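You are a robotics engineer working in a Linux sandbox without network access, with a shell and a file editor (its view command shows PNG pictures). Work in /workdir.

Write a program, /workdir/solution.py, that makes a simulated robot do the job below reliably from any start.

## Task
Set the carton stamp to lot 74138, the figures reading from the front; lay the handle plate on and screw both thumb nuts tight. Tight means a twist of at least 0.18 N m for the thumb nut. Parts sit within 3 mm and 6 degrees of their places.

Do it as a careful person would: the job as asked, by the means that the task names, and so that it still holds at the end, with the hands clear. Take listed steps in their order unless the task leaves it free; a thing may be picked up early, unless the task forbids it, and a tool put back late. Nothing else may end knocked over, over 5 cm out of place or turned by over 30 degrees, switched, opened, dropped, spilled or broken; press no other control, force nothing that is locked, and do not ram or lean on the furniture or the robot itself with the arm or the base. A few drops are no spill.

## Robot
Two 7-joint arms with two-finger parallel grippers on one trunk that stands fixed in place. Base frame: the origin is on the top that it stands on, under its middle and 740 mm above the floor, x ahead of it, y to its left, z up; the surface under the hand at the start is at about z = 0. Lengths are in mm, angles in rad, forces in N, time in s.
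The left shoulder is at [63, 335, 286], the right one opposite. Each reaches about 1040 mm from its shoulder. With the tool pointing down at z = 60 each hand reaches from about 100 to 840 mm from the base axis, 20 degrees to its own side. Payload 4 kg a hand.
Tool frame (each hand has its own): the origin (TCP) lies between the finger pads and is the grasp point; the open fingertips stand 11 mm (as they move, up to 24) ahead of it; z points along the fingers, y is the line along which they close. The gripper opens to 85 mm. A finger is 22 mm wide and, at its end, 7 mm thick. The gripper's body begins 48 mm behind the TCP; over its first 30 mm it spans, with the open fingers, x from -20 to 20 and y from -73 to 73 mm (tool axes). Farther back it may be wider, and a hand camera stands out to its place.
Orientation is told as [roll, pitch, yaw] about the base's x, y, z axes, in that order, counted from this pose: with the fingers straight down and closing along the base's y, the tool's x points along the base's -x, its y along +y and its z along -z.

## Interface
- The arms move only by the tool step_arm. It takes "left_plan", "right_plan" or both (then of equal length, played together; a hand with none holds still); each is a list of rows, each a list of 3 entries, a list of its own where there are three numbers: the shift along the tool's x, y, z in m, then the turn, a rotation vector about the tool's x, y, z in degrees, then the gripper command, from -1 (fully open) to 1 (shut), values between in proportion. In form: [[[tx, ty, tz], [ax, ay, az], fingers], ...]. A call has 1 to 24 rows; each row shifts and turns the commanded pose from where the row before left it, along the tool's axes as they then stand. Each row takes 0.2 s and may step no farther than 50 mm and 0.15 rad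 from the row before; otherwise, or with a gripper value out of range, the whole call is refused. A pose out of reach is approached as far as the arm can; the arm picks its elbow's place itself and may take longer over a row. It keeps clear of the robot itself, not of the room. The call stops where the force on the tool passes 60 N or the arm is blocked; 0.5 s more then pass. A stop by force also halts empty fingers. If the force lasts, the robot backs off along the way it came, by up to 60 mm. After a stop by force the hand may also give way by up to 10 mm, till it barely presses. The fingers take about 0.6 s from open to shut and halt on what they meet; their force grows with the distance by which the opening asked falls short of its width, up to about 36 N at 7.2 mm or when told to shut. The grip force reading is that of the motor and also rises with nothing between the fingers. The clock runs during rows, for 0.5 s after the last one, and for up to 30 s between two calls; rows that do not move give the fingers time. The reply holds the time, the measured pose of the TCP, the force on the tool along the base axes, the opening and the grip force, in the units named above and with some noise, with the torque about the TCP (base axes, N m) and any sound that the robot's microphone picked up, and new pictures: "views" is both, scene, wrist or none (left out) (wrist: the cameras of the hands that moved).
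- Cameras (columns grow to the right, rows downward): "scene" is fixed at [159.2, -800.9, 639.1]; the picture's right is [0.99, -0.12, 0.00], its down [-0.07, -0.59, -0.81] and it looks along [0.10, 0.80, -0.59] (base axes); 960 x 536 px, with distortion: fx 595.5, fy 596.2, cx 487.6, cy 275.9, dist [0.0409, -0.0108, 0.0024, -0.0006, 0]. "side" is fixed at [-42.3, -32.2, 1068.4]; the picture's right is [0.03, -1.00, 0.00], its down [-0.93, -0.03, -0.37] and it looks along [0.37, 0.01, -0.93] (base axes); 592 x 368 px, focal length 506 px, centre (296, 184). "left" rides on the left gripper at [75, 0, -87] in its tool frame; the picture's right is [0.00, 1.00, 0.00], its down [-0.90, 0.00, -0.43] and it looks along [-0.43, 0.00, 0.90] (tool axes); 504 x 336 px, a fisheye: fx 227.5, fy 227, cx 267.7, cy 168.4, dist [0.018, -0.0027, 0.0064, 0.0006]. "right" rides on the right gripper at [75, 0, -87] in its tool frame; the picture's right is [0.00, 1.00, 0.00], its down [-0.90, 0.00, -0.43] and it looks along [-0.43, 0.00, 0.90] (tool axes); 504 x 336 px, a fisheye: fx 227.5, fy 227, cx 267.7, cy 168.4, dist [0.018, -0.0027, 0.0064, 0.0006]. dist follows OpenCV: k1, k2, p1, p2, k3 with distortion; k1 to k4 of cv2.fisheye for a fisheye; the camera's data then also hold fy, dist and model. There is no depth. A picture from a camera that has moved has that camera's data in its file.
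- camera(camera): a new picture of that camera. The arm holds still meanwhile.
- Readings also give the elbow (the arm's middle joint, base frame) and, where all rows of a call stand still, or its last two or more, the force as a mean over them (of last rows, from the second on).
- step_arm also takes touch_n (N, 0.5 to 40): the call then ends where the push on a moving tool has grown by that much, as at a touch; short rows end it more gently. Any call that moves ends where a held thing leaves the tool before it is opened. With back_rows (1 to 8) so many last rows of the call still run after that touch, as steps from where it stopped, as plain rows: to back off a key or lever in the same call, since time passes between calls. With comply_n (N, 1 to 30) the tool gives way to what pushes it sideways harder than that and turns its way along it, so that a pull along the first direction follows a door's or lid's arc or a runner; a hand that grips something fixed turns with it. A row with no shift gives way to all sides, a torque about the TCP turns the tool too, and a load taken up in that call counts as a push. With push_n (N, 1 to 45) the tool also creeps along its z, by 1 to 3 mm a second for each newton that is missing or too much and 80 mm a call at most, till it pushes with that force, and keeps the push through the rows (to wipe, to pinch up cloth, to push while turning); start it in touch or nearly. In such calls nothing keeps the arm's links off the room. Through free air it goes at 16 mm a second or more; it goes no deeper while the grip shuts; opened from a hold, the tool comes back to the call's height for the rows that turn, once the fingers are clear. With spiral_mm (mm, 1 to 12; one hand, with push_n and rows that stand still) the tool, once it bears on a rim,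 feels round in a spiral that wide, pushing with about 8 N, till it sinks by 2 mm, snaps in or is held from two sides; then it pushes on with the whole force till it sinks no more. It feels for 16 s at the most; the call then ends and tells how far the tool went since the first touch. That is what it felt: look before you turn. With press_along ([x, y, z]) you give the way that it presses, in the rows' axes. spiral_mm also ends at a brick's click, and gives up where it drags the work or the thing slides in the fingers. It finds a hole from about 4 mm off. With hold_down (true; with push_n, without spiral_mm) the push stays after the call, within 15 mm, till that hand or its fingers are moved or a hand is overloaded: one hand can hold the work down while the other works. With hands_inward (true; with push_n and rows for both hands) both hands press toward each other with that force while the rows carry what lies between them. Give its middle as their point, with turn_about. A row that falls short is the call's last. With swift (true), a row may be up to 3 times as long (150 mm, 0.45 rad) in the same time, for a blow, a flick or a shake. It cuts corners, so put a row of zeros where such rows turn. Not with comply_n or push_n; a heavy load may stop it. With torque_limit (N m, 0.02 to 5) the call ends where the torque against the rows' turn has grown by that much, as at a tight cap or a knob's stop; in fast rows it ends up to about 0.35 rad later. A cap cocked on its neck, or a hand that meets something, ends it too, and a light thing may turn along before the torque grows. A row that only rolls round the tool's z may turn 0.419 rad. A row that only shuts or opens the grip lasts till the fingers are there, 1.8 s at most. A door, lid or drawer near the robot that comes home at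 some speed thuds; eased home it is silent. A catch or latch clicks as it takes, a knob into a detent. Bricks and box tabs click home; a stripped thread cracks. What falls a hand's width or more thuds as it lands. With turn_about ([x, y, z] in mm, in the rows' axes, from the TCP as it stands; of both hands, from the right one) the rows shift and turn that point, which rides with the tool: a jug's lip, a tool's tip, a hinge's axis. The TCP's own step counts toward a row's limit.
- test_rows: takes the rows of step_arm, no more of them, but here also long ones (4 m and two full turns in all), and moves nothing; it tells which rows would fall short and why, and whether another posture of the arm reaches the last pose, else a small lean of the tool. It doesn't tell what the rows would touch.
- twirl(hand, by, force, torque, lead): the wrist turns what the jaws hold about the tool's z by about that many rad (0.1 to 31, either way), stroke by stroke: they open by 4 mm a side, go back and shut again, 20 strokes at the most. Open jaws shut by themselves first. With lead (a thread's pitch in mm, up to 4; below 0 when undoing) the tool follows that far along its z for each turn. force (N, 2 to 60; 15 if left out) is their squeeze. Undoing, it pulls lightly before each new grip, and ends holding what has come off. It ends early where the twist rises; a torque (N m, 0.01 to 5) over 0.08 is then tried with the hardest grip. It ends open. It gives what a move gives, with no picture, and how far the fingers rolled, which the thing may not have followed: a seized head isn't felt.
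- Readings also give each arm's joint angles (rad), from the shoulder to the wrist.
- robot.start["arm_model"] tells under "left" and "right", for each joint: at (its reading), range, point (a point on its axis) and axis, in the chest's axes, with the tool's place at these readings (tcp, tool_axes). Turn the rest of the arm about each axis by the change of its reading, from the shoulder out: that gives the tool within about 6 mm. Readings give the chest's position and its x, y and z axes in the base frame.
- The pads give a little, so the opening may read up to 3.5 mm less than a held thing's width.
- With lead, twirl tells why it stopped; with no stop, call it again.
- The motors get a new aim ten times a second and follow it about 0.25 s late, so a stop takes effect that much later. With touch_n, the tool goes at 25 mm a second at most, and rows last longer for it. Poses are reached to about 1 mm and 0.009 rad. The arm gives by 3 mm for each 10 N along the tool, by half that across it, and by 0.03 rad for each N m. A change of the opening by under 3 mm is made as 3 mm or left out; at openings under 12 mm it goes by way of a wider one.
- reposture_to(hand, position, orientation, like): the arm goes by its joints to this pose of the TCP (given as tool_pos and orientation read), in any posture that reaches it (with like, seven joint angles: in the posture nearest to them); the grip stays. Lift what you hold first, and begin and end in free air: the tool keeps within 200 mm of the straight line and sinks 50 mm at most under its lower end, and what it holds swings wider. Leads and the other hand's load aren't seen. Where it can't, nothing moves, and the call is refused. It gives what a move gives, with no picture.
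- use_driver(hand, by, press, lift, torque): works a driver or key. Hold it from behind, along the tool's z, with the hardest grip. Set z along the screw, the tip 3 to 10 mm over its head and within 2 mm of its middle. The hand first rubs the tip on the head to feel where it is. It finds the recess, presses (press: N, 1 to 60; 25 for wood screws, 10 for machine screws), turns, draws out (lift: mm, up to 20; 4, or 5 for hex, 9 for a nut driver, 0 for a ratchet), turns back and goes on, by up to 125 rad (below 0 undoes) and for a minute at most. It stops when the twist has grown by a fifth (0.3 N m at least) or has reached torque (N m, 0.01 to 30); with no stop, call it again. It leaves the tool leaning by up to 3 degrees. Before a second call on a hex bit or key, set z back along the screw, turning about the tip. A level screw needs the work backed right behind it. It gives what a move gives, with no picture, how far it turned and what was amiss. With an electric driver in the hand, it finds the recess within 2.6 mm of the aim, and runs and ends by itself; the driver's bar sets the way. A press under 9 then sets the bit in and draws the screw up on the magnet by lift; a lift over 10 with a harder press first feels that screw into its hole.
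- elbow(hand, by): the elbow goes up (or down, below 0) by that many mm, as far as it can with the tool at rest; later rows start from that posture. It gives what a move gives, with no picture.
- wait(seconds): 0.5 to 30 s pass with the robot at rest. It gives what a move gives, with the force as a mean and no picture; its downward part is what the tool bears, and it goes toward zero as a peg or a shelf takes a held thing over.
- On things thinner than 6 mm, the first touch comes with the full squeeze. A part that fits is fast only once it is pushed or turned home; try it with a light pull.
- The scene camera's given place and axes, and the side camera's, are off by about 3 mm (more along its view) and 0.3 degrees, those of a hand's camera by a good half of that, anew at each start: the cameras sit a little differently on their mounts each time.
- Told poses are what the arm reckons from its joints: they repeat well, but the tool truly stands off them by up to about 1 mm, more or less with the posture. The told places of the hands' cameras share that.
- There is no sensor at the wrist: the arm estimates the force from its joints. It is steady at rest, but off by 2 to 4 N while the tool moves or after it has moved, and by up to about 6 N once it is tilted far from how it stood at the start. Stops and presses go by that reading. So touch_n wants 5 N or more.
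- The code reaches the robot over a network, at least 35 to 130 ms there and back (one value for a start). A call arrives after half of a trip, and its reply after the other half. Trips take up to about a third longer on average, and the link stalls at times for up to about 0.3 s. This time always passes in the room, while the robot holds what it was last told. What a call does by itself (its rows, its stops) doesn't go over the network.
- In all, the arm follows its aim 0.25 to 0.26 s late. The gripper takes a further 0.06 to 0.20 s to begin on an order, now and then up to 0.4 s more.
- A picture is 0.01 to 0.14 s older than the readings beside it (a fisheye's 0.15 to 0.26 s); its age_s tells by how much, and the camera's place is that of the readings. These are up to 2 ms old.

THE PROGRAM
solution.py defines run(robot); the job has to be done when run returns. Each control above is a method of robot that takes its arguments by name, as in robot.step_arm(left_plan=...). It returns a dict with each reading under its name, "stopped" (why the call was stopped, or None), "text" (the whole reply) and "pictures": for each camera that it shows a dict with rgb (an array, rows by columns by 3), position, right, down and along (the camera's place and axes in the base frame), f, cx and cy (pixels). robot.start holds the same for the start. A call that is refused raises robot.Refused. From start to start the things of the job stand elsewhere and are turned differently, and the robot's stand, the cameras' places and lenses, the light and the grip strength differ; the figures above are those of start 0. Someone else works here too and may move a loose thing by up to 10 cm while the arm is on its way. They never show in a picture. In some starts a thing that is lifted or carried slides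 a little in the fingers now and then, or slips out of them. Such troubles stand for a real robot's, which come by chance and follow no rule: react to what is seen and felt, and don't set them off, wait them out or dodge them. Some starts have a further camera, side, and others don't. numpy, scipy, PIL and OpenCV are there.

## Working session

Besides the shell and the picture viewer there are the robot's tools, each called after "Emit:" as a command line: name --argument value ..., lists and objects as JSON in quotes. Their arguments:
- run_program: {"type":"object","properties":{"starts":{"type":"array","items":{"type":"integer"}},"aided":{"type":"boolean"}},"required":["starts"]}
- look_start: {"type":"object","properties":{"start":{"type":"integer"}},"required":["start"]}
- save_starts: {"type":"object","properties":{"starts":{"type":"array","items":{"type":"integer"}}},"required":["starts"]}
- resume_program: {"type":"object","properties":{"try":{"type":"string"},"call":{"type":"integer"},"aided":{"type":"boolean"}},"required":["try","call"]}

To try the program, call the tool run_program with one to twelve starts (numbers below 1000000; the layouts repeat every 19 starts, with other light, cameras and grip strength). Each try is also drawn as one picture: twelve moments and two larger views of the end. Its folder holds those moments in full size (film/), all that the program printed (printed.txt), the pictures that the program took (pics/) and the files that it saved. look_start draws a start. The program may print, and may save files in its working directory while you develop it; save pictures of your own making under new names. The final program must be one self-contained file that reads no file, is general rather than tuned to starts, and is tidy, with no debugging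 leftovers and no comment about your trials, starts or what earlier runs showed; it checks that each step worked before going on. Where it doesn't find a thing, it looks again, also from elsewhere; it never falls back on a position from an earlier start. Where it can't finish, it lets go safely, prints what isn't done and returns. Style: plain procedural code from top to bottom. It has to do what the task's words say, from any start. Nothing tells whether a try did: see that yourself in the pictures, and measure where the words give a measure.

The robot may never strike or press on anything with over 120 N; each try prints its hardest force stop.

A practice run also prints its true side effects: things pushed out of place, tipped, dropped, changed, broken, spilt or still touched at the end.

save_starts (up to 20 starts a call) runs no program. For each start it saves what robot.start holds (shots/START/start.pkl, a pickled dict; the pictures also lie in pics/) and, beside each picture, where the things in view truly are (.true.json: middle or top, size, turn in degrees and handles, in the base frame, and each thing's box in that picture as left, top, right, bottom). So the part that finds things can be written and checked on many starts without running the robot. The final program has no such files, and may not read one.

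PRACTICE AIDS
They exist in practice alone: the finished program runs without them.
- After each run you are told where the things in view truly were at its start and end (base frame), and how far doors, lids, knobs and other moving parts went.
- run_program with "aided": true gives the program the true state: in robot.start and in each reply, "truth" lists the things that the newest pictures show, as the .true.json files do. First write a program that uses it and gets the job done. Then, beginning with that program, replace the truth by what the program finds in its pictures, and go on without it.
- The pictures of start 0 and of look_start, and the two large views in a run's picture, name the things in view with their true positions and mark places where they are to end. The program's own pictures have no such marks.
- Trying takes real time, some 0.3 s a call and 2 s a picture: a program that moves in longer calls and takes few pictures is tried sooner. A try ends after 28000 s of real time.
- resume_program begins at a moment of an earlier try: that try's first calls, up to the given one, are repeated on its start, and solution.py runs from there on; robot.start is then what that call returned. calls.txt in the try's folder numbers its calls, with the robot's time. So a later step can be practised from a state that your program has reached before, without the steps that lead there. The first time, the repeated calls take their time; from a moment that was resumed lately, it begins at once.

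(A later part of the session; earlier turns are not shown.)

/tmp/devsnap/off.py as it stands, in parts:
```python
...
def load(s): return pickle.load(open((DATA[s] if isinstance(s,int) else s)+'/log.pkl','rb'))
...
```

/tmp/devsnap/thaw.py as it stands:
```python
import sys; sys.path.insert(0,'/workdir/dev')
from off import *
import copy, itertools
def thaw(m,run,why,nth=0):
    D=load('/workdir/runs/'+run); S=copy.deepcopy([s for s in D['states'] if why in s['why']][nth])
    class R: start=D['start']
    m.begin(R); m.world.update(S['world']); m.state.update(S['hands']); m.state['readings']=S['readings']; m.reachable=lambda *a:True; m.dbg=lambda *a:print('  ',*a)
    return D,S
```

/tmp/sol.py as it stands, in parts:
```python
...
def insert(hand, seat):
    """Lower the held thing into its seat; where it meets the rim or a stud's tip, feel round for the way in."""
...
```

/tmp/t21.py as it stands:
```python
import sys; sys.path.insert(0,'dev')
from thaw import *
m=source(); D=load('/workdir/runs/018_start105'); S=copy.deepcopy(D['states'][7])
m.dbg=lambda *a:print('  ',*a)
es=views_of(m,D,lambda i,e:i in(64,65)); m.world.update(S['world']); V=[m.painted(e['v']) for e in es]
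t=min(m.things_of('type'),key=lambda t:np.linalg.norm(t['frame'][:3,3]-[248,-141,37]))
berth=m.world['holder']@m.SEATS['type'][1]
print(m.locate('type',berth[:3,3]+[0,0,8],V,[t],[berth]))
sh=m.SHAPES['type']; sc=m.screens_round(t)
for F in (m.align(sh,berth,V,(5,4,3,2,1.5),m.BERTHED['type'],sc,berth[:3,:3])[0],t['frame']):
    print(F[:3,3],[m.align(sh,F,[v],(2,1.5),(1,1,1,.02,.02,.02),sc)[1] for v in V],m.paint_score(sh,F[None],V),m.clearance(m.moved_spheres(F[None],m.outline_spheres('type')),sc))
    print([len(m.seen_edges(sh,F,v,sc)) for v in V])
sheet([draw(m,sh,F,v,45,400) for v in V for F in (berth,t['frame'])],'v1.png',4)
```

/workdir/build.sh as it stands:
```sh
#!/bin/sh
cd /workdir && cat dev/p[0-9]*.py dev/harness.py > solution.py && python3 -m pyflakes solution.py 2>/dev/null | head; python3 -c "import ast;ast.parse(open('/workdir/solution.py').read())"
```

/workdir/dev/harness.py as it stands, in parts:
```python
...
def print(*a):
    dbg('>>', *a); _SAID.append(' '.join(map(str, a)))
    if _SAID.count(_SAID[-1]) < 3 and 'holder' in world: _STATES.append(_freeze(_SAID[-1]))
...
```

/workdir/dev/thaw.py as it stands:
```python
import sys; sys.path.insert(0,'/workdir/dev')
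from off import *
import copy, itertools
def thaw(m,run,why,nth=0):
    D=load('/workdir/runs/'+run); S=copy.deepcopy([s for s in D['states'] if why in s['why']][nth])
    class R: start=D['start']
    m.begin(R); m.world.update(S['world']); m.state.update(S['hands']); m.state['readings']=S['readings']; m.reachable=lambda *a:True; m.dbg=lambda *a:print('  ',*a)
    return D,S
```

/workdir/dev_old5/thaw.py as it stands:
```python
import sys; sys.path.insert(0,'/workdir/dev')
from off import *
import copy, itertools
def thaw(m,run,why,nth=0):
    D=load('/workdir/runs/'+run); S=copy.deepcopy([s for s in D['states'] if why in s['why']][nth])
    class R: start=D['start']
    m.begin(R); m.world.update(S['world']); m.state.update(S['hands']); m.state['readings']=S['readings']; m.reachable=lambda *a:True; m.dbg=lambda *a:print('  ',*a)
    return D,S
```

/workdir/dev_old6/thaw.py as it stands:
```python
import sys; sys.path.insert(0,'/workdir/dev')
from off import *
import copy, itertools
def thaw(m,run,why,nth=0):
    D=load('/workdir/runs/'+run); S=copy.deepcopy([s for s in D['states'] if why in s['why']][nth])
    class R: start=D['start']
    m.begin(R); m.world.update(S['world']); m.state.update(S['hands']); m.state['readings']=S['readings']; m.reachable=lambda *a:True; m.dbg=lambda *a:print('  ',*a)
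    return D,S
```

```bash
cd /workdir; cat dev/p6_handle.py
```

```text
# ---------------------------------------------------------------- taking and putting down

HOVER = 50.0
QUARTER = np.pi / 2


def grasps_of(kind, holds, pitches, offsets):
    """Tool poses in a thing's frame, with the width between the fingers, a cost, and whether each is a straight one.

    A hold is a turn of the closing line, its middle, its width and its cost; an offset tells how far the
    fingertips lie aside of and beyond that middle, and what that costs."""
    rows = [(pose(turn @ about(Y, np.radians(pitch)) @ DOWN, centre) @ shift(aside, 0, deep - fingertip(width)),
             width, cost + extra, pitch == 0 and cost == 0 and (aside, deep) == offsets[0][:2])
            for turn, centre, width, cost in holds for pitch in pitches for aside, deep, extra in offsets]
    frames, widths, costs, straight = map(np.array, zip(*rows))
    aloft, fits = shift(0, 0, 500), np.zeros(len(rows), bool)
    body = thing_boxes(dict(kind=kind, frame=aloft))
    for width in set(widths):
        fits[widths == width] = hand_clearance(aloft @ frames[widths == width], width + 3, body) > 0
    return dict(frames=frames[fits], widths=widths[fits], costs=costs[fits], straight=straight[fits])


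TYPE_HOLDS = ((np.eye(3), (0, 0, 10.6), 25.7, 0), (about(Z, QUARTER), (0, 0, 10.6), 19.3, 0.1),  # by its head
              (np.eye(3), (0, 0, -11), 19.6, 0.8), (about(Z, QUARTER), (0, 0, -11), 15.2, 0.8),  # by its shank
              (about(X, QUARTER), (0, 0, 0), 38.8, 1.2))  # by its two ends
GRASPS = dict(
    type=grasps_of("type", [(turn @ about(Z, half), *hold) for half in (0, np.pi) for turn, *hold in TYPE_HOLDS],
                   range(-180, 180, 15),
                   [(0, 3, 0.2), (0, 8, 0), (4, 6, 0.3), (-4, 6, 0.3), (4, 1, 0.7), (-4, 1, 0.7), (0, -2, 1.0)]),
    nut=grasps_of("nut", [(about(Z, i * np.pi / 12), (0, 0, 2), 27.8, 0) for i in range(24)],
                  range(-180, 180, 15), [(0, 6, 0), (0, 3, 0.4), (0, 0, 1.2)]),
    plate=grasps_of("plate", [(about(Z, i * QUARTER), (0, 0, 17), 32.0, 0.1 * (i % 2 == 0)) for i in range(4)],
                    range(-105, 106, 15), [(0, 15, 0), (0, 9, 0.3), (5, 9, 0.6), (-5, 9, 0.6)]))
STANCES = dict(  # the ways in which a thing may be set down, and their costs
    type=[(np.eye(3), 0)] + [(about(axis, QUARTER), 4) for axis in (X, Y, -X, -Y)],
    nut=[(np.eye(3), 0), (about(X, QUARTER), 6), (about(X, -QUARTER), 6)],
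    plate=[(np.eye(3), 0), (about(X, 1.5), 4), (about(X, -1.5), 4)])
HELD_FAST = dict(  # slacks, in the tool's axes, for a thing that has kept its place in the fingers
    type=(0.7, 0.2, 0.2, 0.004, 0.01, 0.004), nut=(0.7, 0.2, 0.2, 0.01, 0.01, 0.004), plate=(2, 0.2, 2, 0.1, 0.1, 0.1))
HELD_LOOSE = dict(  # and for one that has slid
    type=(1, 0.2, 4, 0.004, 0.15, 0.004), nut=(1, 0.2, 4, 0.1, 0.15, 0.004), plate=(4, 0.2, 4, 0.2, 0.5, 0.2))


def upright_boxes():
    """What stands tall on the table: walls, leaflet, and the robot's stand and columns."""
    return world["tall"] + stand_boxes() + column_boxes("left") + column_boxes("right")


def room_at(spots, thing):
    """How much room a hand would have round a thing at each spot; it needs more beside what is tall."""
    return np.min([box_distance(spots, *part) for part in boxes_of([thing])]
                  + [box_distance(spots, *part) - 60 for part in upright_boxes()], 0)


def free_stands(thing):
    """Poses in which a thing can be stood on a free part of the table, and their costs."""
    kind, ends = thing["kind"], (thing["frame"][:3, 3], world["holder"][:3, 3])
    spots = np.array(list(itertools.product(range(140, 540, 20), range(-480, 481, 20), [5.0])))
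    room = room_at(spots, thing)
    costs = sum(np.linalg.norm(spots - end, axis=1) for end in ends) / 500 - np.minimum(room, 80) / 60
    costs += 1.5 * sum(~in_reach(hand, pose(DOWN, spots + 35 * Z)) for hand in HANDS)
    costs += 0.3 * int(thing["tries"]) * state["random"].random(len(spots))
    chosen = []
    for i in np.argsort(costs):
        if room[i] > 36 and all(np.linalg.norm(spots[i] - spots[j]) > 55 for j in chosen):
            chosen.append(i)
    rows = [(pose(about(Z, yaw) @ turn, spots[i]), costs[i] + extra)
            for i in chosen[:16] for turn, extra in STANCES[kind] for yaw in np.arange(12) * np.pi / 6]
    frames, costs = map(np.array, zip(*rows))
    frames[:, 2, 3] -= lowest(SHAPES[kind], frames)
    off_table = shift(0, 0, 20)  # all is raised alike, so that the table does not count
    boxes = [(off_table @ frame, half) for frame, half in boxes_of([thing]) + upright_boxes()]
    clear = clearance(moved_spheres(off_table @ frames, outline_spheres(kind)), boxes) > 12
    return frames[clear], costs[clear]


def closed_clearance(tools, widths, spare, boxes):
    """The hand's clearance at tool poses and on the way up, with the fingers so much wider than each width."""
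    gaps = np.zeros(len(tools))
    for width in np.unique(widths):
        rising = pose(place=np.outer((0, 12, 28, HOVER), Z))[:, None] @ tools[widths == width]
        gaps[widths == width] = hand_clearance(rising, width + spare, boxes).min(0)
    return gaps


def usable_grasps(hand, thing, straight):
    """The grasps by which a hand can take a thing where it is, with the opening for each."""
    grasps = GRASPS[thing["kind"]]
    tools = thing["frame"] @ grasps["frames"]
    keep = (tools[:, 2, 2] < -0.35) & in_reach(hand, tools) & (grasps["straight"] | (not straight))
    frames, widths, costs, tools = grasps["frames"][keep], grasps["widths"][keep], grasps["costs"][keep], tools[keep]
    boxes = obstacles(hand, [thing])
    spares = np.array([20, 14, 8])
    gaps = np.minimum([closed_clearance(tools, widths, spare, boxes + thing_boxes(thing)) for spare in spares],
                      closed_clearance(tools, widths, 0, boxes))
    risks = 0.25 * np.maximum(5 - gaps, 0) + 0.04 * (20 - spares[:, None]) + 100 * (gaps < 1)
    costs = costs + risks.min(0) + 0.5 * (np.pi - lean(tools))
    keep = costs < 50
    return frames[keep], widths[keep], (widths + spares[risks.argmin(0)])[keep], costs[keep]


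def placing_costs(hand, thing, tools, widths):
    """What it costs to let a thing go at each tool pose; infinite where the hand cannot."""
    boxes = obstacles(hand, [thing])
    gaps = np.minimum(closed_clearance(tools, widths, 0, boxes), closed_clearance(tools, widths, 14, boxes))
    return np.where(gaps > 1.5, 0.2 * np.maximum(8 - gaps, 0), np.inf)


def transfer_path(hand, pick, place, long_way):
    """The way that a hand would take with a thing, in a fixed number of poses."""
    corners = [shift(0, 0, HOVER) @ pick, pick, lifted(pick, 160), lifted(place, 160), shift(0, 0, -20) @ place]
    legs = [glide(a, b, steps, long_way and steps > 9) for a, b, steps in zip(corners, corners[1:], (1, 3, 22, 4))]
    return np.concatenate([corners[:1], legs[0], legs[1], bowed(hand, legs[2]), legs[3]])


def landing(tool, goal):
    """The path by which a held thing comes down on its goal; over the holder it goes on into the seat."""
    return np.array([shift(0, 0, 25) @ tool, shift(0, 0, -20 * (goal[2, 3] > 45)) @ tool])


def plan_for(hand, thing, goals, goal_costs, straight):
    """The best way for a hand to take a thing to one of the goals: grasp, opening, path, posture and cost; or None."""
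    frames, widths, openings, costs = usable_grasps(hand, thing, straight)
    costs = costs + 0.7 * int(thing["tries"]) * (state["random"].random(len(costs)) + state["random"].random())
    picks, places = thing["frame"] @ frames, goals[:, None] @ frames
    loads = moved_spheres(inverse(frames), outline_spheres(thing["kind"]))
    costs = goal_costs[:, None] + costs + 0.5 * (np.pi - lean(places)) + 0.2 * apart(picks, places)[1]
    pairs = np.argwhere((places[..., 2, 2] < -0.35) & in_reach(hand, places))
    pairs = pairs[hand_clearance(places[tuple(pairs.T)], 30, []) > 0] if len(pairs) else pairs
    pairs = pairs[np.argsort(costs[tuple(pairs.T)])][:4000]
    for first in range(0, len(pairs), 400):
        goal, grasp = pairs[first:first + 400].T
        total = costs[goal, grasp] + placing_costs(hand, thing, places[goal, grasp], widths[grasp])
        order = [i for i in np.argsort(total) if np.isfinite(total[i])]
        order = [i for rank, i in enumerate(order) if (grasp[order[:rank]] == grasp[i]).sum() < 6][:24]
        if not order:
            continue
        goal, grasp, total = (np.tile(column[order], 2) for column in (goal, grasp, total))
        long_way = np.arange(len(total)) >= len(order)
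        paths = np.array([transfer_path(hand, *ends) for ends in zip(picks[grasp], places[goal, grasp], long_way)])
        gaps = np.array([hand_clearance(path[4:-4], 30, obstacles(hand, [thing]), load).min()
                         for path, load in zip(paths, loads[grasp])])
        for cost, i, joints in best_paths(hand, paths, total + 0.5 * long_way + 4 * (gaps < 18), openings[grasp]):
            end, hold = goals[goal[i]], grasp[i]
            if can_carry(hand, thing, paths[i, 0], joints, landing(end @ frames[hold], end), widths[hold], loads[hold]):
                return dict(cost=cost, hand=hand, grasp=frames[hold], width=widths[hold], opening=openings[hold],
                            goal=end, path=paths[i], joints=joints)
    return None


def can_carry(hand, thing, *journey):
    """Whether there will be a way for the hand once it has taken the thing up."""
    things = world["things"]
    forget(thing)
    way = next(ways(hand, *journey), None)
    world["things"] = things
    return way is not None


def plan(thing, goals, goal_costs, straight):
    """The better of the two hands' plans, or None."""
    options = [plan_for(hand, thing, goals, goal_costs, straight) for hand in HANDS]
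    return min(filter(None, options), key=lambda option: option["cost"], default=None)


def is_holding(hand, thing):
    return thing["width"] - 5 < gap_of(hand) < thing["width"] + 3


def look_in_hand(hand):
    """See whether the held thing has slid or turned between the fingers; returns the view."""
    thing, view = state[hand]["thing"], painted(snap(hand))
    kind, axes, before = thing["kind"], view["tool"][:3, :3], view["tool"] @ thing["held"]
    if not is_holding(hand, thing):
        raise Trouble(f"the {kind} has left the fingers")
    thing["frame"] = before
    pivot, screens = view["tool"] @ shift(0, 0, 18), screens_round(thing)
    turns = (0, -0.2, 0.2) + (-0.5, 0.5, -0.9, 0.9) * (kind == "plate")
    fits = [(*align(SHAPES[kind], before, [view], (4, 3, 2, 1.5, 1.5), HELD_FAST[kind], screens, axes), 0.12)]
    for turn, slide in itertools.product(turns, (0, 3, 7)):
        guess = shift(0, 0, -slide) @ pivot @ pose(about(Y, turn)) @ inverse(pivot) @ before
        fits.append((*align(SHAPES[kind], guess, [view], (5, 4, 3, 2, 1.5, 1.5), HELD_LOOSE[kind], screens, axes), 0))
    frame, quality, _ = max(fits, key=lambda fit: fit[1] + fit[2] - 0.1 * apart(fit[0], before)[1])
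    dbg("  in hand", kind, (frame[:3, 3] - before[:3, 3]) @ axes, np.degrees(rotvec(axes.T @ frame[:3, :3] @ before[:3, :3].T @ axes)), round(quality, 2), round(fits[0][1], 2), frame[:3, 3])
    if quality > 0.2:
        thing.update(frame=frame, held=inverse(view["tool"]) @ frame)
    state[hand]["load"] = moved_spheres(thing["held"], outline_spheres(kind))
    return view


def reach_round(thing, choice):
    """Bring the open fingers round a thing by a planned grasp, after seeing that it is still where it was."""
    hand, kind, views, planned = choice["hand"], thing["kind"], thing["views"], thing["frame"]
    rest(OTHER[hand])
    go(hand, choice["path"], choice["joints"], choice["opening"])
    view = painted(snap(hand))
    world["views"], thing["views"] = [view], []
    frame = refit(kind, [planned], [view, view] + views, [thing])[0]
    if kind == "nut" or frame[:3, 0] @ planned[:3, 0] < 0:  # the shapes look the same when turned about their z
        spin = heading(frame[:3, :3].T @ planned[:3, 0])
        frame = frame @ pose(about(Z, spin if kind == "nut" else np.pi))
    if not bears_out(view, thing, frame, 0.24) or apart(frame, planned)[0] > 7 or apart(frame, planned)[1] > 0.25:
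        raise Trouble(f"the {kind} is no longer where it was")
    tool = frame @ choice["grasp"]
    move(hand, [shift(0, 0, HOVER - 12) @ tool])
    thing.update(frame=frame, held=inverse(choice["grasp"]), width=choice["width"])
    state[hand]["thing"], world["views"] = thing, []
    if follow(hand, [steered(hand, tool)], 20, touch_n=10):
        raise Trouble(f"the fingers met something on their way down to the {kind}")
    return tool


def take(thing, choice):
    """Take a thing up by a planned grasp."""
    hand, tool = choice["hand"], reach_round(thing, choice)
    off = (thing["frame"][:3, 3] - spot(tool_of(hand), thing["held"][:3, 3])) @ tool[:3, :3]
    thing["held"] = shift(off[0], 0, off[2]) @ thing["held"]
    fingers(hand, 0)
    if not is_holding(hand, thing):
        raise Trouble(f"the fingers did not close on the {thing['kind']}")
    forget(thing)
    move(hand, [shift(0, 0, 12) @ state[hand]["aim"], shift(0, 0, HOVER) @ state[hand]["aim"]], 20)
    look_in_hand(hand)


def carry_to(hand, goals, costs):
    """Bring the held thing to a little above the cheapest goal that the arm can get it to; returns its index."""
    thing = state[hand]["thing"]
    tools = goals @ inverse(thing["held"])
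    costs = costs + 0.5 * (np.pi - lean(tools)) + 0.2 * apart(tools, state[hand]["aim"])[1]
    order = [i for i in np.argsort(costs) if tools[i, 2, 2] < -0.3 and in_reach(hand, tools[i])]
    if order:
        costs[order] += placing_costs(hand, thing, shift(0, 0, 3) @ tools[order], np.full(len(order), thing["width"]))
    for i in sorted(order, key=lambda i: costs[i])[:15]:
        way = way_to(hand, landing(tools[i], goals[i])) if np.isfinite(costs[i]) else None
        if way is not None:
            move(hand, way)
            return i
    raise Trouble(f"the {hand} hand cannot bring the {thing['kind']} where it is wanted")


def release(hand):
    """Open the fingers, note where that leaves the thing, and draw the hand up."""
    thing, state[hand]["thing"], state[hand]["load"], world["views"] = state[hand]["thing"], None, NO_LOAD, []
    thing["views"] = []
    if not is_known(thing):
        thing.update(frame=tool_of(hand) @ thing["held"], lost=not is_holding(hand, thing))
        world["things"].append(thing)
    fingers(hand, max(thing["width"] + 14, gap_of(hand)))
    move(hand, [shift(0, 0, 8) @ state[hand]["aim"], shift(0, 0, HOVER) @ state[hand]["aim"]], 25)


def stand_down(hand, planned=None):
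    """Stand the held thing on a free part of the table and let it go."""
    thing = state[hand]["thing"]
    goals, costs = free_stands(thing)
    if planned is not None:
        goals, costs = np.concatenate([goals, [planned]]), np.r_[costs, costs.min() - 3]
    goal = goals[carry_to(hand, goals, costs)]
    look_in_hand(hand)
    tool = goal @ inverse(thing["held"])
    move(hand, [shift(0, 0, 20) @ tool])
    if not follow(hand, [shift(0, 0, 6) @ tool], 5, touch_n=6):
        follow(hand, [shift(0, 0, -0.5) @ tool], 1.5, touch_n=6)
    release(hand)


def slide_clear(thing):
    """Draw a thing toward more room with the shut fingertips pressed on its top; False if that cannot be done."""
    points = carry(thing["frame"], SHAPES[thing["kind"]]["patches"][:, :3])
    top = points[points[:, 2] > points[:, 2].max() - 1.5].mean(0)
    slides = np.vstack([ring(span, 0, sides=16) for span in (50, 90)])
    swept = pose(place=np.linspace(0.15, 1, 6)[:, None, None] * slides + 2 * Z) @ thing["frame"]
    gaps = clearance(moved_spheres(swept, outline_spheres(thing["kind"])), boxes_of([thing]) + upright_boxes())
    slides = slides[gaps.min(0) > 0]
    gains = room_at(thing["frame"][:3, 3] + slides, thing).clip(max=60) + 8 * state["random"].random(len(slides))
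    touching = np.sign(-DOWNWARD[:, 2].round(1)) * [11, 7, fingertip(0)]  # the lowest corner of the fingertips
    tools = pose(DOWNWARD, top) @ pose(place=-touching)
    for slide, hand in itertools.product(slides[np.argsort(-gains)[:5]], HANDS):
        stroke = pose(place=[HOVER * Z, 20 * Z, 0 * Z, slide / 3, 2 * slide / 3, slide, slide + HOVER * Z])
        paths = stroke @ tools[:, None]
        paths = paths[(hand_clearance(paths, 0, obstacles(hand, [thing])) > 2).all(1) & in_reach(hand, paths).all(1)]
        for _, index, joints in best_paths(hand, paths, 3 * (np.pi - lean(paths[:, 0])), np.zeros(len(paths))):
            dbg("slide", hand, thing["frame"][:3, 3], slide, paths[index, 2])
            rest(OTHER[hand])
            go(hand, paths[index], joints, 0)
            thing["views"], world["views"] = [], []
            move(hand, [shift(0, 0, 10) @ paths[index, 2]])
            if follow(hand, [shift(0, 0, -6) @ paths[index, 2]], 3, touch_n=6):
                here = state[hand]["aim"]
                follow(hand, [here, here, shift(*slide) @ here], 4, push_n=10, press_along=(-here[2, :3]).tolist())
                thing.update(frame=shift(*slide) @ thing["frame"], tries=min(thing["tries"], 1))
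            move(hand, [shift(0, 0, HOVER) @ state[hand]["aim"]], 20)
            return True
    return False


def let_go(hand):
    """Free a hand after a failed step: what it still carries is stood on the table, or else lowered where it is."""
    thing = state[hand]["thing"]
    if thing is None:
        return
    state["readings"] = state["robot"].wait(seconds=1)
    if not is_known(thing) and is_holding(hand, thing):
        try:
            follow(hand, [lifted(state[hand]["aim"], 130)])
            look_in_hand(hand)
            return stand_down(hand)
        except Trouble as trouble:
            print(trouble)
        if state[hand]["thing"] and is_holding(hand, thing):
            follow(hand, [shift(0, 0, 25 - tool_of(hand)[2, 3]) @ state[hand]["aim"]], 5, touch_n=6)
    if state[hand]["thing"]:
        release(hand)
```

```bash
cd /workdir; cat dev/p7_job.py
```

```text
# ---------------------------------------------------------------- the steps of the job

ENTRY = dict(type=20.9, plate=23.0, nut=7.8)  # how far a thing sinks from the rim or the stud's tip to its seat
GUIDED = dict(type=14.0, plate=10.0, nut=3.5)  # from this height over its seat it slides home by itself
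TIGHT, TWIST = 0.18, 0.3  # N m: the twist that counts as tight, and the one that is given


def own_seats(thing):
    """The seats at which a thing may belong, in the holder's frame."""
    seats = SEATS[thing["kind"]]
    return seats[[figure == thing["figure"] for figure in LOT]] if thing["figure"] else seats


def is_identified(thing):
    return bool(thing["views"]) and (thing["kind"] != "type" or bool(thing["figure"]))


def sits_at(thing, seat):
    """Whether a thing has been seen in a seat; a nut may be anywhere on the thread."""
    local = inverse(world["holder"] @ seat) @ thing["frame"]
    depth = local[2, 3] + THREAD_LENGTH / 2 * (thing["kind"] == "nut")
    height, tilt = dict(type=(2.5, 0.1), plate=(2.5, 0.03), nut=(7, 0.2))[thing["kind"]]
    facing = dict(type=local[0, 0], plate=abs(local[0, 0]), nut=1)[thing["kind"]]
    in_place = np.hypot(*local[:2, 3]) < 3.5 and abs(depth) < height
    return is_identified(thing) and in_place and lean(local) < tilt and facing > 0.99


def seated(kind):
    return [thing for thing in things_of(kind) if any(sits_at(thing, seat) for seat in own_seats(thing))]


def all_seated(kind):
    return all(any(sits_at(thing, seat) for thing in seated(kind)) for seat in SEATS[kind])


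def free_seats(thing):
    """The poses in the holder's frame in which a thing can be put in now."""
    kind, seats = thing["kind"], own_seats(thing)
    for other in things_of(kind):
        if other is not thing:
            distance = np.linalg.norm((world["holder"] @ seats - other["frame"])[:, :2, 3], axis=1)
            seats = seats[distance > (14 if among(other, seated(kind)) else 32)]
    turns = dict(type=1, plate=2, nut=24)[kind]
    return (seats[:, None] @ pose(about(Z, 2 * np.pi * np.arange(turns) / turns))).reshape(-1, 4, 4)


def on_holder(thing):
    """Whether a thing is in the holder, or lies on it or close by it."""
    along, across, _ = np.abs(spot(inverse(world["holder"]), thing["frame"][:3, 3]))
    return along < 115 and across < 35


def loose(kind):
    """The things of a kind that may be needed and are not in their seats.

    First come those that are in the way on the holder, then those that are the likeliest to succeed."""
    things = [thing for thing in things_of(kind) if not among(thing, seated(kind))]
    if kind == "type":
        spares = [thing for thing in things if thing["figure"] and thing["figure"] not in LOT]
        racked = [thing for thing in things if apart(world["rack"] @ POCKETS, thing["frame"])[0].min() < 5]
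        unclear = [thing for thing in racked if not thing["figure"] and len(spares) < COUNTS["type"] - len(LOT)]
        things = [thing for thing in things if not among(thing, spares + unclear)]
    return sorted(things, key=lambda thing: (not on_holder(thing), thing["tries"] + 0.5 * (not is_upright(thing))))


def entries(thing):
    """The poses from which a thing can be lowered into a free seat."""
    return shift(0, 0, ENTRY[thing["kind"]] + 2) @ world["holder"] @ free_seats(thing)


def onward_cost(thing, frame, stands):
    """What the next move of a thing would cost if it stood in that pose: to its seat, or from lying to upright."""
    before, thing["frame"] = thing["frame"], frame
    goals = entries(thing) if is_upright(thing) else stands[lean(stands) < 0.1]
    choice = plan(thing, goals, np.zeros(len(goals)), is_upright(thing))
    thing["frame"] = before
    return choice["cost"] if choice else 30


def stand_anew(thing):
    """Stand a thing on a free part of the table, upright if one move can do that; False if no hand can take it."""
    stands, costs = free_stands(thing)
    distance, angle = apart(stands, thing["frame"])
    for stance in (lean(stands) < 0.1, lean(stands) > 0.1):
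        left, choices = stance & ((distance > 25) | (angle > 0.4)), []
        while len(choices) < 6 and all(onward > 7 for onward, _ in choices):
            choice = plan(thing, stands[left], costs[left], False)
            if not choice:
                break
            choices.append((onward_cost(thing, choice["goal"], stands), choice))
            away, turned = apart(stands, choice["goal"])
            left &= (away > 120) | (turned > 0.6)
        if choices:
            onward, choice = min(choices, key=lambda entry: entry[0] + entry[1]["cost"])
            dbg("staging", thing["kind"], choice["hand"], round(choice["cost"], 1), round(onward, 1), len(choices), choice["opening"], choice["width"], choice["goal"][:3, 3], np.degrees(lean(choice["goal"])).round(), np.degrees(np.pi - lean(choice["path"][[1, -1]])))
            take(thing, choice)
            stand_down(choice["hand"], choice["goal"])
            thing["tries"] += 0.3
            return True
    return False


def make_room(thing):
    """Move the nearest other loose part away from a thing that no hand can get at; False if there is none."""
    others = [other for kind in SEATS for other in loose(kind)
              if other is not thing and other["views"] and not on_holder(other)]
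    gaps = [min(box_distance(middle(thing), *part) for part in thing_boxes(other)) for other in others]
    return any(gaps[i] < 70 and stand_anew(others[i]) for i in np.argsort(gaps))


def refit_holder(view, held):
    """Place the holder as this camera sees it now, so that the errors of camera and arm cancel."""
    screens = [part for thing in world["things"] + [held] for part in thing_boxes(thing)]
    slack = (2, 2, 0.1, 1e-3, 1e-3, 0.02)
    frame, quality = align(SHAPES["holder"], world["holder"], [view], (4, 3, 2, 1.5, 1.5), slack, screens)
    dbg("  holder", frame[:3, 3], np.degrees(heading(frame[:3, 0])).round(2), round(quality, 2))
    frame[2, 3] = HOLDER_TOP
    if quality > 0.35:
        world["holder"] = frame
    elif held["kind"] != "nut":  # with a nut over a stud, the camera may face away from the holder
        world["moved"] = True
        raise Trouble("the holder is no longer where it was")


def map_anew():
    """Find the furniture again; the things that were in the holder are taken to have gone with it."""
    before, fitted = world["holder"], [thing for kind in SEATS for thing in seated(kind)]
    map_furniture(survey_anew())
    world.update(moved=False, views=[])
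    for thing in fitted:
        thing["frame"] = world["holder"] @ inverse(before) @ thing["frame"]


def insert(hand, seat):
    """Lower the held thing into its seat; where it meets the rim or a stud's tip, feel round for the way in."""
    thing = state[hand]["thing"]
    entry = ENTRY[thing["kind"]]

    def tool_at(rise):
        return shift(0, 0, rise) @ world["holder"] @ seat @ inverse(thing["held"])

    def is_in():
        dbg("  DEPTH", thing["kind"], tool_of(hand)[:3, 3] - tool_at(0)[:3, 3])
        return tool_of(hand)[2, 3] < tool_at(GUIDED[thing["kind"]])[2, 3]

    for _ in range(3):
        for rise in (12, 6):
            refit_holder(look_in_hand(hand), thing)
            move(hand, [steered(hand, tool_at(entry + rise))], 5, touch_n=10)
        move(hand, [steered(hand, tool_at(entry + 3))])
        follow(hand, [steered(hand, tool_at(-1))], 2, touch_n=6)
        if not is_in() and is_holding(hand, thing):
            still = [[[0, 0, 0], [0, 0, 0], 1]] * 2
            note(hand, state["robot"].step_arm(**{hand + "_plan": still}, push_n=8, spiral_mm=3))
        if is_in() or not is_holding(hand, thing):
            return release(hand)
        move(hand, [shift(0, 0, 25) @ state[hand]["aim"]], 10)
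    raise Trouble(f"the {thing['kind']} does not go into its seat")


def fit_in(thing):
    """Take a thing to its seat if a hand can do so with a hold from straight above; else bring it nearer to that."""
    seats, goals = free_seats(thing), entries(thing)
    choice = is_identified(thing) and plan(thing, goals, np.zeros(len(goals)), True)
    if choice:
        dbg("direct", thing["kind"], thing["figure"], choice["hand"], round(choice["cost"], 1), choice["opening"])
        take(thing, choice)
        insert(choice["hand"], seats[carry_to(choice["hand"], goals, np.zeros(len(goals)))])
        return
    tries = thing["tries"]
    if not ((tries < 3 and stand_anew(thing)) or make_room(thing) or (tries >= 1 and slide_clear(thing))):
        thing["views"] = []
        raise Trouble(f"no hand can take the {thing['kind']} where it lies")


def fit_next(kind):
    """One step toward having the things of a kind in their seats; True once they are."""
    if all_seated(kind):
        return True
    for thing in loose(kind):
        if thing["tries"] < 5:
            try:
                fit_in(thing)
            except Trouble:
                thing["tries"] += 1
                raise
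            return False
    print(f"a {kind} is missing; looking over the table again")
    world["things"] = [thing for thing in world["things"] if thing["kind"] != kind] + seated(kind)
    world["views"] = []
    take_stock(survey_anew())
    return False


def wind(nut, angle):
    """Turn a nut on its stud by that angle at most (below 0 undoes it); True if it came to be tight on the way."""
    choice = plan(nut, nut["frame"] @ pose(about(Z, np.arange(24) * np.pi / 12)), np.zeros(24), True)
    nut["tries"] += 0.2
    if not choice:
        nut["views"] = []
        raise Trouble("no hand can get at the nut on its stud")
    hand, calls = choice["hand"], int(np.ceil(abs(angle) / 20))
    torque, lead = (TWIST, THREAD_PITCH) if angle > 0 else (2 * TWIST, -THREAD_PITCH)
    over = (reach_round(nut, choice) - nut["frame"])[:3, 3]
    for call in range(calls):
        if call:
            move(hand, [steered(hand, pose(tool_of(hand)[:3, :3], nut["frame"][:3, 3] + over))])
        reply = note(hand, state["robot"].twirl(hand=hand, by=angle / calls, torque=torque, lead=lead))
        nut["frame"] = shift(0, 0, -lead * abs(reply.get("fingers rolled", 0)) / (2 * np.pi)) @ nut["frame"]
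        stopped = reply["stopped"] or ""
        if stopped:
            break
    release(hand)
    examine(nut)
    told = re.search(r"about ([\d.]+) N m", stopped)
    tight = "torque asked" in stopped or (bool(told) and float(told[1]) > 1.2 * TIGHT)
    if (stopped and not tight) or not among(nut, seated("nut")):
        raise Trouble(f"the nut did not turn on its stud as it should ({stopped or 'it is not seen there'})")
    return tight


def start_nuts():
    """One step toward having both nuts run down to just over the plate, which one alone would lever up."""
    for nut in seated("nut"):
        rise = nut["frame"][2, 3] - NUT_SEAT
        dbg("nut rise", rise)
        if rise > 2.8:
            travel = THREAD_LENGTH - 0.45 if rise > THREAD_LENGTH - 2 else rise - 1.3
            wind(nut, 2 * np.pi * travel / THREAD_PITCH)
            return False
    return fit_next("nut")


def tighten_nuts():
    """Tighten the nuts in turn; True if both hold the twist and the plate lies flat, else its low end is eased."""
    if not start_nuts():
        return False
    high, low = sorted(seated("nut"), key=lambda nut: -nut["frame"][2, 3])
    if not all(wind(nut, 18) for nut in (high, low, high)):
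        return False
    if not things_of("plate"):
        take_stock(survey_anew())
    for plate in things_of("plate"):
        if not examine(plate):
            return False
        along = plate["frame"][:3, 0]
        slope = along[2] * np.sign(along @ (high["frame"] - low["frame"])[:3, 3])
        dbg("plate slope", np.degrees(slope), plate["frame"][:3, 3])
        if abs(slope) > 0.02:
            lever = STUD_SPAN - 2.5 * SLOT_PITCH
            wind(low if slope > 0 else high, -2 * np.pi * (lever * abs(slope) + 0.3) / THREAD_PITCH)
            return False
    return bool(seated("plate"))


def clear_hands():
    for hand in HANDS:
        rest(hand)
    return True


def keep_at(step, tries):
    """Repeat a step until its part of the job is done; before each, free the hands and look at what has moved."""
    for _ in range(tries):
        try:
            for hand in HANDS:
                let_go(hand)
            if world["moved"]:
                map_anew()
            for thing in [thing for thing in world["things"] if not thing["views"]]:
                examine(thing)
            if step():
                return True
        except (Trouble, state["robot"].Refused) as trouble:
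            print(trouble)
    return False


def run(robot):
    begin(robot)
    steps = [(f"set the types to {LOT}", lambda: fit_next("type"), 60),
             ("lay the handle plate on", lambda: fit_next("plate"), 20),
             ("screw the thumb nuts on", start_nuts, 30),
             ("tighten the thumb nuts", tighten_nuts, 8)]
    try:
        take_stock(survey())
        while steps and keep_at(*steps[0][1:]):
            steps.pop(0)
    except (Trouble, robot.Refused) as trouble:
        print(trouble)
    keep_at(clear_hands, 3)
    if steps:
        print("Not done: " + "; ".join(name for name, _, _ in steps))
    else:
        print(f"The stamp is set to lot {LOT}, with the plate on and both nuts tight.")
```

```bash
cd /workdir; ./build.sh; python /tmp/t21.py; cat dev/off.py; cat mockall.sh story.sh
```

```text
(array([[   0.  ,    1.  ,    0.  ,  248.16],
       [  -1.  ,    0.  ,    0.  , -147.53],
       [   0.  ,   -0.  ,    1.  ,   26.48],
       [   0.  ,    0.  ,    0.  ,    1.  ]]), np.float64(0.3502870496680858))
[ 248.16 -147.53   26.48] [np.float64(0.31972031207432716), np.float64(0.4061200963480231)] [0.65] [-10.5]
[48, 42]
[ 248.61 -141.31   37.04] [np.float64(0.5447247467421772), np.float64(0.5543908712684686)] [0.85] [-2.15]
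[69, 69]
import pickle,glob,sys,numpy as np,cv2,os
np.set_printoptions(precision=2,suppress=True,linewidth=170)
def source(*parts):
    import types
    m=types.ModuleType('sol'); src=''.join(open(f).read() for f in sorted(glob.glob('/workdir/dev/p[0-9]*.py')))
    open('/tmp/sol.py','w').write(src)
    exec(compile(src,'/tmp/sol.py','exec'),m.__dict__); return m
DATA={int(d.split('start')[1]):d for d in sorted(glob.glob('/workdir/runs/00[67]_start*'))}
def load(s): return pickle.load(open((DATA[s] if isinstance(s,int) else s)+'/log.pkl','rb'))
def truths(L):
    T={}
    for e in L['log']:
        for t in e['truth'] or []:
            if 'yaw' in t: T.setdefault((t['name'],tuple(t['centre'])),t)
    return list(T.values())
def sheet(ims,out,cols,labels=None):
    H=max(i.shape[0] for i in ims);W=max(i.shape[1] for i in ims);o=[]
    for k,i in enumerate(ims):
        if i.ndim==2:i=np.dstack([i]*3)
        i=cv2.copyMakeBorder(np.ascontiguousarray(np.clip(i,0,255).astype(np.uint8)),0,H-i.shape[0]+2,0,W-i.shape[1]+2,0)
        if labels: cv2.putText(i,str(labels[k]),(3,13),0,0.45,(0,255,255),1)
        o.append(i)
    while len(o)%cols:o.append(o[0]*0)
    cv2.imwrite(out,np.vstack([np.hstack(o[i:i+cols]) for i in range(0,len(o),cols)])[:,:,::-1])
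def crop(m,v,c,half,size=200):
    eye=v['camera'][:3,3];w=m.unit(np.array(c,float)-eye);r=m.unit(np.cross(v['camera'][:3,1],w));d=np.cross(w,r)
    g=(np.arange(size)+.5)/size*2*half-half
    P=np.array(c)+g[None,:,None]*r+g[:,None,None]*d
    uv=m.project(v,P).astype(np.float32)
    def to(Q):
        Q=np.asarray(Q)-eye;Q=Q/(Q@w)[...,None]*np.linalg.norm(np.array(c)-eye)
        return np.stack([Q@r,Q@d],-1)/(2*half)*size+size/2-.5
    return cv2.remap(v['rgb'],uv[...,0],uv[...,1],cv2.INTER_CUBIC),to
class Fake:
    def __init__(s,start): s.start=start
def mkview(m,e):
    v=e['view']; J=e.get('joints')
    if J is None:
        P=m.postures(v['hand'],v['tool'][None])[0]
        J={v['hand']:P[np.abs(P[:2,[2,4]]).sum(1).argmin()],m.OTHER[v['hand']]:np.array(m.REST+[0])}
    for h in J: m.state['readings'][h+'_joint angles']=J[h]
    return m.painted(m.view_of(v['hand'],dict(rgb=v['rgb'],f=v['focal'][0],fy=v['focal'][1],cx=v['centre'][0],cy=v['centre'][1],dist=v['dist']),v['tool'],v['gap']))
def views_of(m,L,pick=None):
    """rebuild all views (or those picked) with calibrated mounts"""
    m.begin(Fake(dict(L['start'])))
    for h in m.HANDS:
        es=[e for e in L['log'] if e['view']['hand']==h and e['view']['gap']>84][:3]
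        if es:
            m.state[h]['table']=m.table_colour([e['view'] for e in es])
            m.calibrate(h,[mkview(m,e) for e in es])
    for i,e in enumerate(L['log']):
        if pick is None or pick(i,e): e['v']=mkview(m,e)
    return [e for e in L['log'] if 'v' in e]
def groups(es):
    G={}
    for e in es:
        if 'about' in e: G.setdefault((e['about']['name'],tuple(e['about']['centre'])),[]).append(e)
    return [(g[0]['about'],[e['v'] for e in g]) for g in G.values()]
def draw(m,shape,F,v,half,size=200,centre=None,gamma=0.75,mark=True):
    im,to=crop(m,v,F[:3,3] if centre is None else centre,half,size); im=np.ascontiguousarray((255*(np.clip(im,0,255)/255.)**gamma).astype(np.uint8))
    e=m.seen_edges(shape,F,v,[])
    if mark:
      for p in to(m.carry(F,e[:,:3])): cv2.circle(im,tuple((p*16).round().astype(int)),8,(0,255,0),-1,cv2.LINE_AA,4)
    return im
#!/bin/bash
# usage: mockall.sh list...
cd /workdir; export OMP_NUM_THREADS=1
printf '%s\n' "$@" | xargs -P2 -n1 python dev/mock.py 2>&1 | cut -c1-330
#!/bin/bash
# usage: story.sh RUN [from] [to]  -- the decisions of a run
grep -n "^>>\|^stock\|^staging\|^direct\|REFUSED\|^nut rise\|^plate slope\|^cradle\|^rack\|^board\|^leaflet" runs/$1/debug.txt | awk -F: -v a=${2:-0} -v b=${3:-99999} '$1>=a && $1<=b' | cut -c1-${W:-130} | awk '{k=$0; sub(/^[0-9]+:/,"",k); if(k!=p) print; p=k}'
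```

```bash
cd /workdir; W=150 ./story.sh 018_start105 | sed -n 1,110p; cat > /tmp/t22.py <<'EOF'
import sys; sys.path.insert(0,'dev')
from thaw import *
D=load('/workdir/runs/018_start105')
for i,s in enumerate(D['states']): print(i,s['call'],s['why'][:60],len(s['world']['things']))
print([(i,e['call'],e['tag']) for i,e in enumerate(D['log']) if e['tag']=='overview'][:60])
EOF
python /tmp/t22.py | head -60
```

```text
17:cradle [ 248.25 -170.68   -1.41] -89.8 [0.55 0.77] [1.32 0.54]
18:board [ 229.78 -421.08   -1.15] -86.3 [0.46 0.72] [1.19 0.76 0.73 0.69]
19:rack [232.06  85.2   -1.66] -89.9 [0.48 0.36] [0.84 0.6  0.52 0.47]
20:leaflet [ 411.65 -160.51   -0.05] -93.7 [0.53 0.49] [1.02 0.62 0.56 0.61 0.65 0.65]
28:stock plate [ 300.51 -489.74   40.  ] 0 None 1.31 True
36:stock nut [ 147.11 -529.09    7.5 ] 0 None 2.01 True
71:stock nut [ 372.49 -221.95    7.5 ] 0 None 1.61 True
79:stock type [112.71 135.03  12.85] 90 None 1.13 True
87:stock type [268.11 160.48  30.58] 0 0 1.1 True
93:stock type [278.74 -36.9   19.95] 36 7 1.08 True
97:stock type [255.44 205.24  19.38] 0 1 1.07 True
102:stock type [198.12 110.44  30.57] 0 5 1.0 True
106:stock type [268.21  10.28  30.59] 0 2 0.96 True
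110:stock type [198.16  60.31  30.58] 0 3 0.95 True
118:stock type [198.19  10.07  30.56] 0 8 0.86 True
119:staging type right 1.4 1.5 1 45.7 25.7 [440.  200.   19.4] 0.0 [ 9.39 45.  ]
146:direct type 1 right 1.8 45.7
181:direct type 3 left 2.2 45.7
221:direct type 8 left 0.3 45.7
256:direct type 7 left 1.4 45.7
291:staging type right 4.3 1.0 1 39.3 19.3 [380.  200.   19.4] 0.0 [30. 60.]
323:direct type 4 right 1.6 45.7
359:>> no hand can take the type where it lies
379:>> a type is missing; looking over the table again
408:stock type [267.65   9.79  30.59] 0 2 1.14 True
416:stock type [267.77 159.85  30.59] 0 0 1.08 True
421:stock type [197.76 109.89  30.58] 0 5 1.05 True
458:stock type [ 451.54 -369.11   19.4 ] 0 None 0.39 False
459:>> a type is missing; looking over the table again
489:stock type [267.93 160.15  30.61] 0 0 1.02 True
497:stock type [267.67  10.03  30.59] 0 2 0.93 True
502:stock type [197.75 110.15  30.56] 0 5 0.87 True
556:stock type [ 455.8  -365.06   19.39] 0 None 0.61 True
557:>> no hand can take the type where it lies
594:>> a type is missing; looking over the table again
626:stock type [267.85 159.8   30.6 ] 0 0 1.07 True
632:stock type [267.82   9.79  30.61] 0 2 1.06 True
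636:stock type [197.83 109.96  30.6 ] 0 5 0.97 True
664:stock type [ 247.86 -148.32   26.5 ] 0 None 0.39 False
665:>> a type is missing; looking over the table again
692:stock type [268.07 160.22  30.62] 0 0 1.16 True
700:stock type [268.23  10.23  30.58] 0 2 0.99 True
706:stock type [197.99 110.22  30.62] 0 5 0.97 True
743:stock type [ 453.09 -364.44   13.21] 88 None 0.7 True
744:>> no hand can take the type where it lies
792:>> a type is missing; looking over the table again
819:stock type [267.71 159.8   30.6 ] 0 0 1.18 True
823:stock type [197.58 110.11  30.62] 0 5 0.98 True
829:stock type [267.76  10.08  30.6 ] 0 2 0.97 True
857:stock type [ 463.22 -371.45   22.35] 118 None 0.39 False
888:stock type [ 304.05 -144.36   39.38] 9 None 0.38 False
889:>> a type is missing; looking over the table again
915:stock type [267.66  10.    30.61] 0 2 1.08 True
923:stock type [197.89 110.34  30.59] 0 5 0.99 True
927:stock type [268.09 160.03  30.59] 0 0 0.96 True
947:stock type [ 336.12 -310.44   29.44] 21 None 0.58 False
948:>> a type is missing; looking over the table again
977:stock type [267.93   9.8   30.58] 0 2 1.12 True
983:stock type [197.87 110.03  30.59] 0 5 1.06 True
989:stock type [268.   160.05  30.62] 0 0 1.05 True
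1018:stock type [ 306.66 -308.98   19.4 ] 0 None 0.42 False
1062:stock type [ 444.84 -373.81   12.85] 90 None 0.41 False
1063:>> a type is missing; looking over the table again
1093:stock type [267.85 159.96  30.61] 0 0 1.03 True
1097:stock type [197.73 109.97  30.6 ] 0 5 0.85 True
1105:stock type [267.6   10.17  30.6 ] 0 2 0.84 True
1142:stock type [ 460.13 -368.34   19.4 ] 0 None 0.56 False
1161:stock type [497.72  40.43  19.4 ] 0 None 0.43 False
1162:>> a type is missing; looking over the table again
1193:stock type [268.3   10.46  30.59] 0 2 1.07 True
1201:stock type [268.09 160.3   30.6 ] 0 0 0.98 True
1207:stock type [197.85 110.5   30.57] 0 5 0.93 True
1208:>> a type is missing; looking over the table again
1235:stock type [267.82 160.05  30.59] 0 0 1.17 True
1243:stock type [267.79  10.05  30.59] 0 2 0.97 True
1248:stock type [197.52 109.95  30.59] 0 5 0.93 True
1283:stock type [ 451.99 -366.11   15.18] 97 None 0.6 False
1303:stock type [498.45  46.43  19.4 ] 0 None 0.34 False
1304:>> a type is missing; looking over the table again
1332:stock type [268.1  160.34  30.62] 0 0 1.19 True
1338:stock type [268.18  10.59  30.55] 0 2 1.05 True
1342:stock type [197.91 110.62  30.59] 0 5 0.92 True
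1376:stock type [ 457.16 -365.18   24.41] 142 None 0.49 True
1377:>> no hand can take the type where it lies
1456:>> a type is missing; looking over the table again
1482:stock type [267.81  10.03  30.57] 0 2 1.07 True
1488:stock type [197.85 110.15  30.6 ] 0 5 1.0 True
1494:stock type [267.84 159.99  30.62] 0 0 0.97 True
1537:stock type [ 456.64 -373.73   19.4 ] 0 None 0.62 False
1575:stock type [ 438.22 -368.47   19.4 ] 0 None 0.58 True
1576:>> no hand can take the type where it lies
1599:>> a type is missing; looking over the table again
1626:stock type [267.79   9.87  30.58] 0 2 1.12 True
1632:stock type [197.78 110.03  30.59] 0 5 1.06 True
1638:stock type [268.03 160.16  30.6 ] 0 0 1.04 True
1675:stock type [ 443.45 -373.47   19.4 ] 0 None 0.41 False
1676:>> a type is missing; looking over the table again
1706:stock type [267.93 160.1   30.61] 0 0 0.98 True
1714:stock type [267.71   9.99  30.59] 0 2 0.89 True
1718:stock type [197.67 110.11  30.6 ] 0 5 0.86 True
1741:stock type [ 446.84 -364.49   19.4 ] 0 None 0.61 True
1742:>> no hand can take the type where it lies
1767:>> a type is missing; looking over the table again
1796:stock type [267.86   9.87  30.6 ] 0 2 1.07 True
1804:stock type [267.68 159.96  30.59] 0 0 1.03 True
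1809:stock type [197.66 110.02  30.59] 0 5 0.94 True
1839:stock type [ 248.31 -147.86   26.5 ] 0 None 0.41 False
1840:>> a type is missing; looking over the table again
1867:stock type [267.83 159.94  30.62] 0 0 1.14 True
1875:stock type [267.63  10.09  30.6 ] 0 2 0.98 True
0 111 step 11
1 140 step 11
2 173 step 11
3 211 step 11
4 244 step 11
5 277 step 11
6 311 step 11
7 345 step 11
8 345 no hand can take the type where it lies 11
9 345 step 11
10 345 no hand can take the type where it lies 11
11 345 step 11
12 345 step 11
13 345 step 11
14 345 step 11
15 345 a type is missing; looking over the table again 11
16 444 step 10
17 444 a type is missing; looking over the table again 10
18 547 step 11
19 571 step 10
20 651 step 10
21 748 step 11
22 790 step 10
23 905 step 10
24 984 step 10
25 1127 step 10
26 1254 step 10
27 1315 step 10
28 1440 step 10
29 1530 step 11
30 1548 step 11
31 1592 step 10
32 1732 step 11
33 1772 step 10
34 1868 step 10
35 1948 step 11
36 1990 step 10
37 2073 step 10
38 2171 step 10
39 2298 step 10
40 2390 step 10
41 2467 step 11
42 2492 step 11
43 2528 step 10
44 2655 step 10
45 2767 step 11
46 2791 step 10
47 2887 step 10
48 3006 step 10
49 3081 step 11
50 3121 step 10
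51 3202 step 10
52 3327 step 10
53 3409 step 10
54 3504 step 10
55 3623 step 10
56 3721 step 10
57 3815 step 11
58 3843 step 10
59 3910 step 11
```

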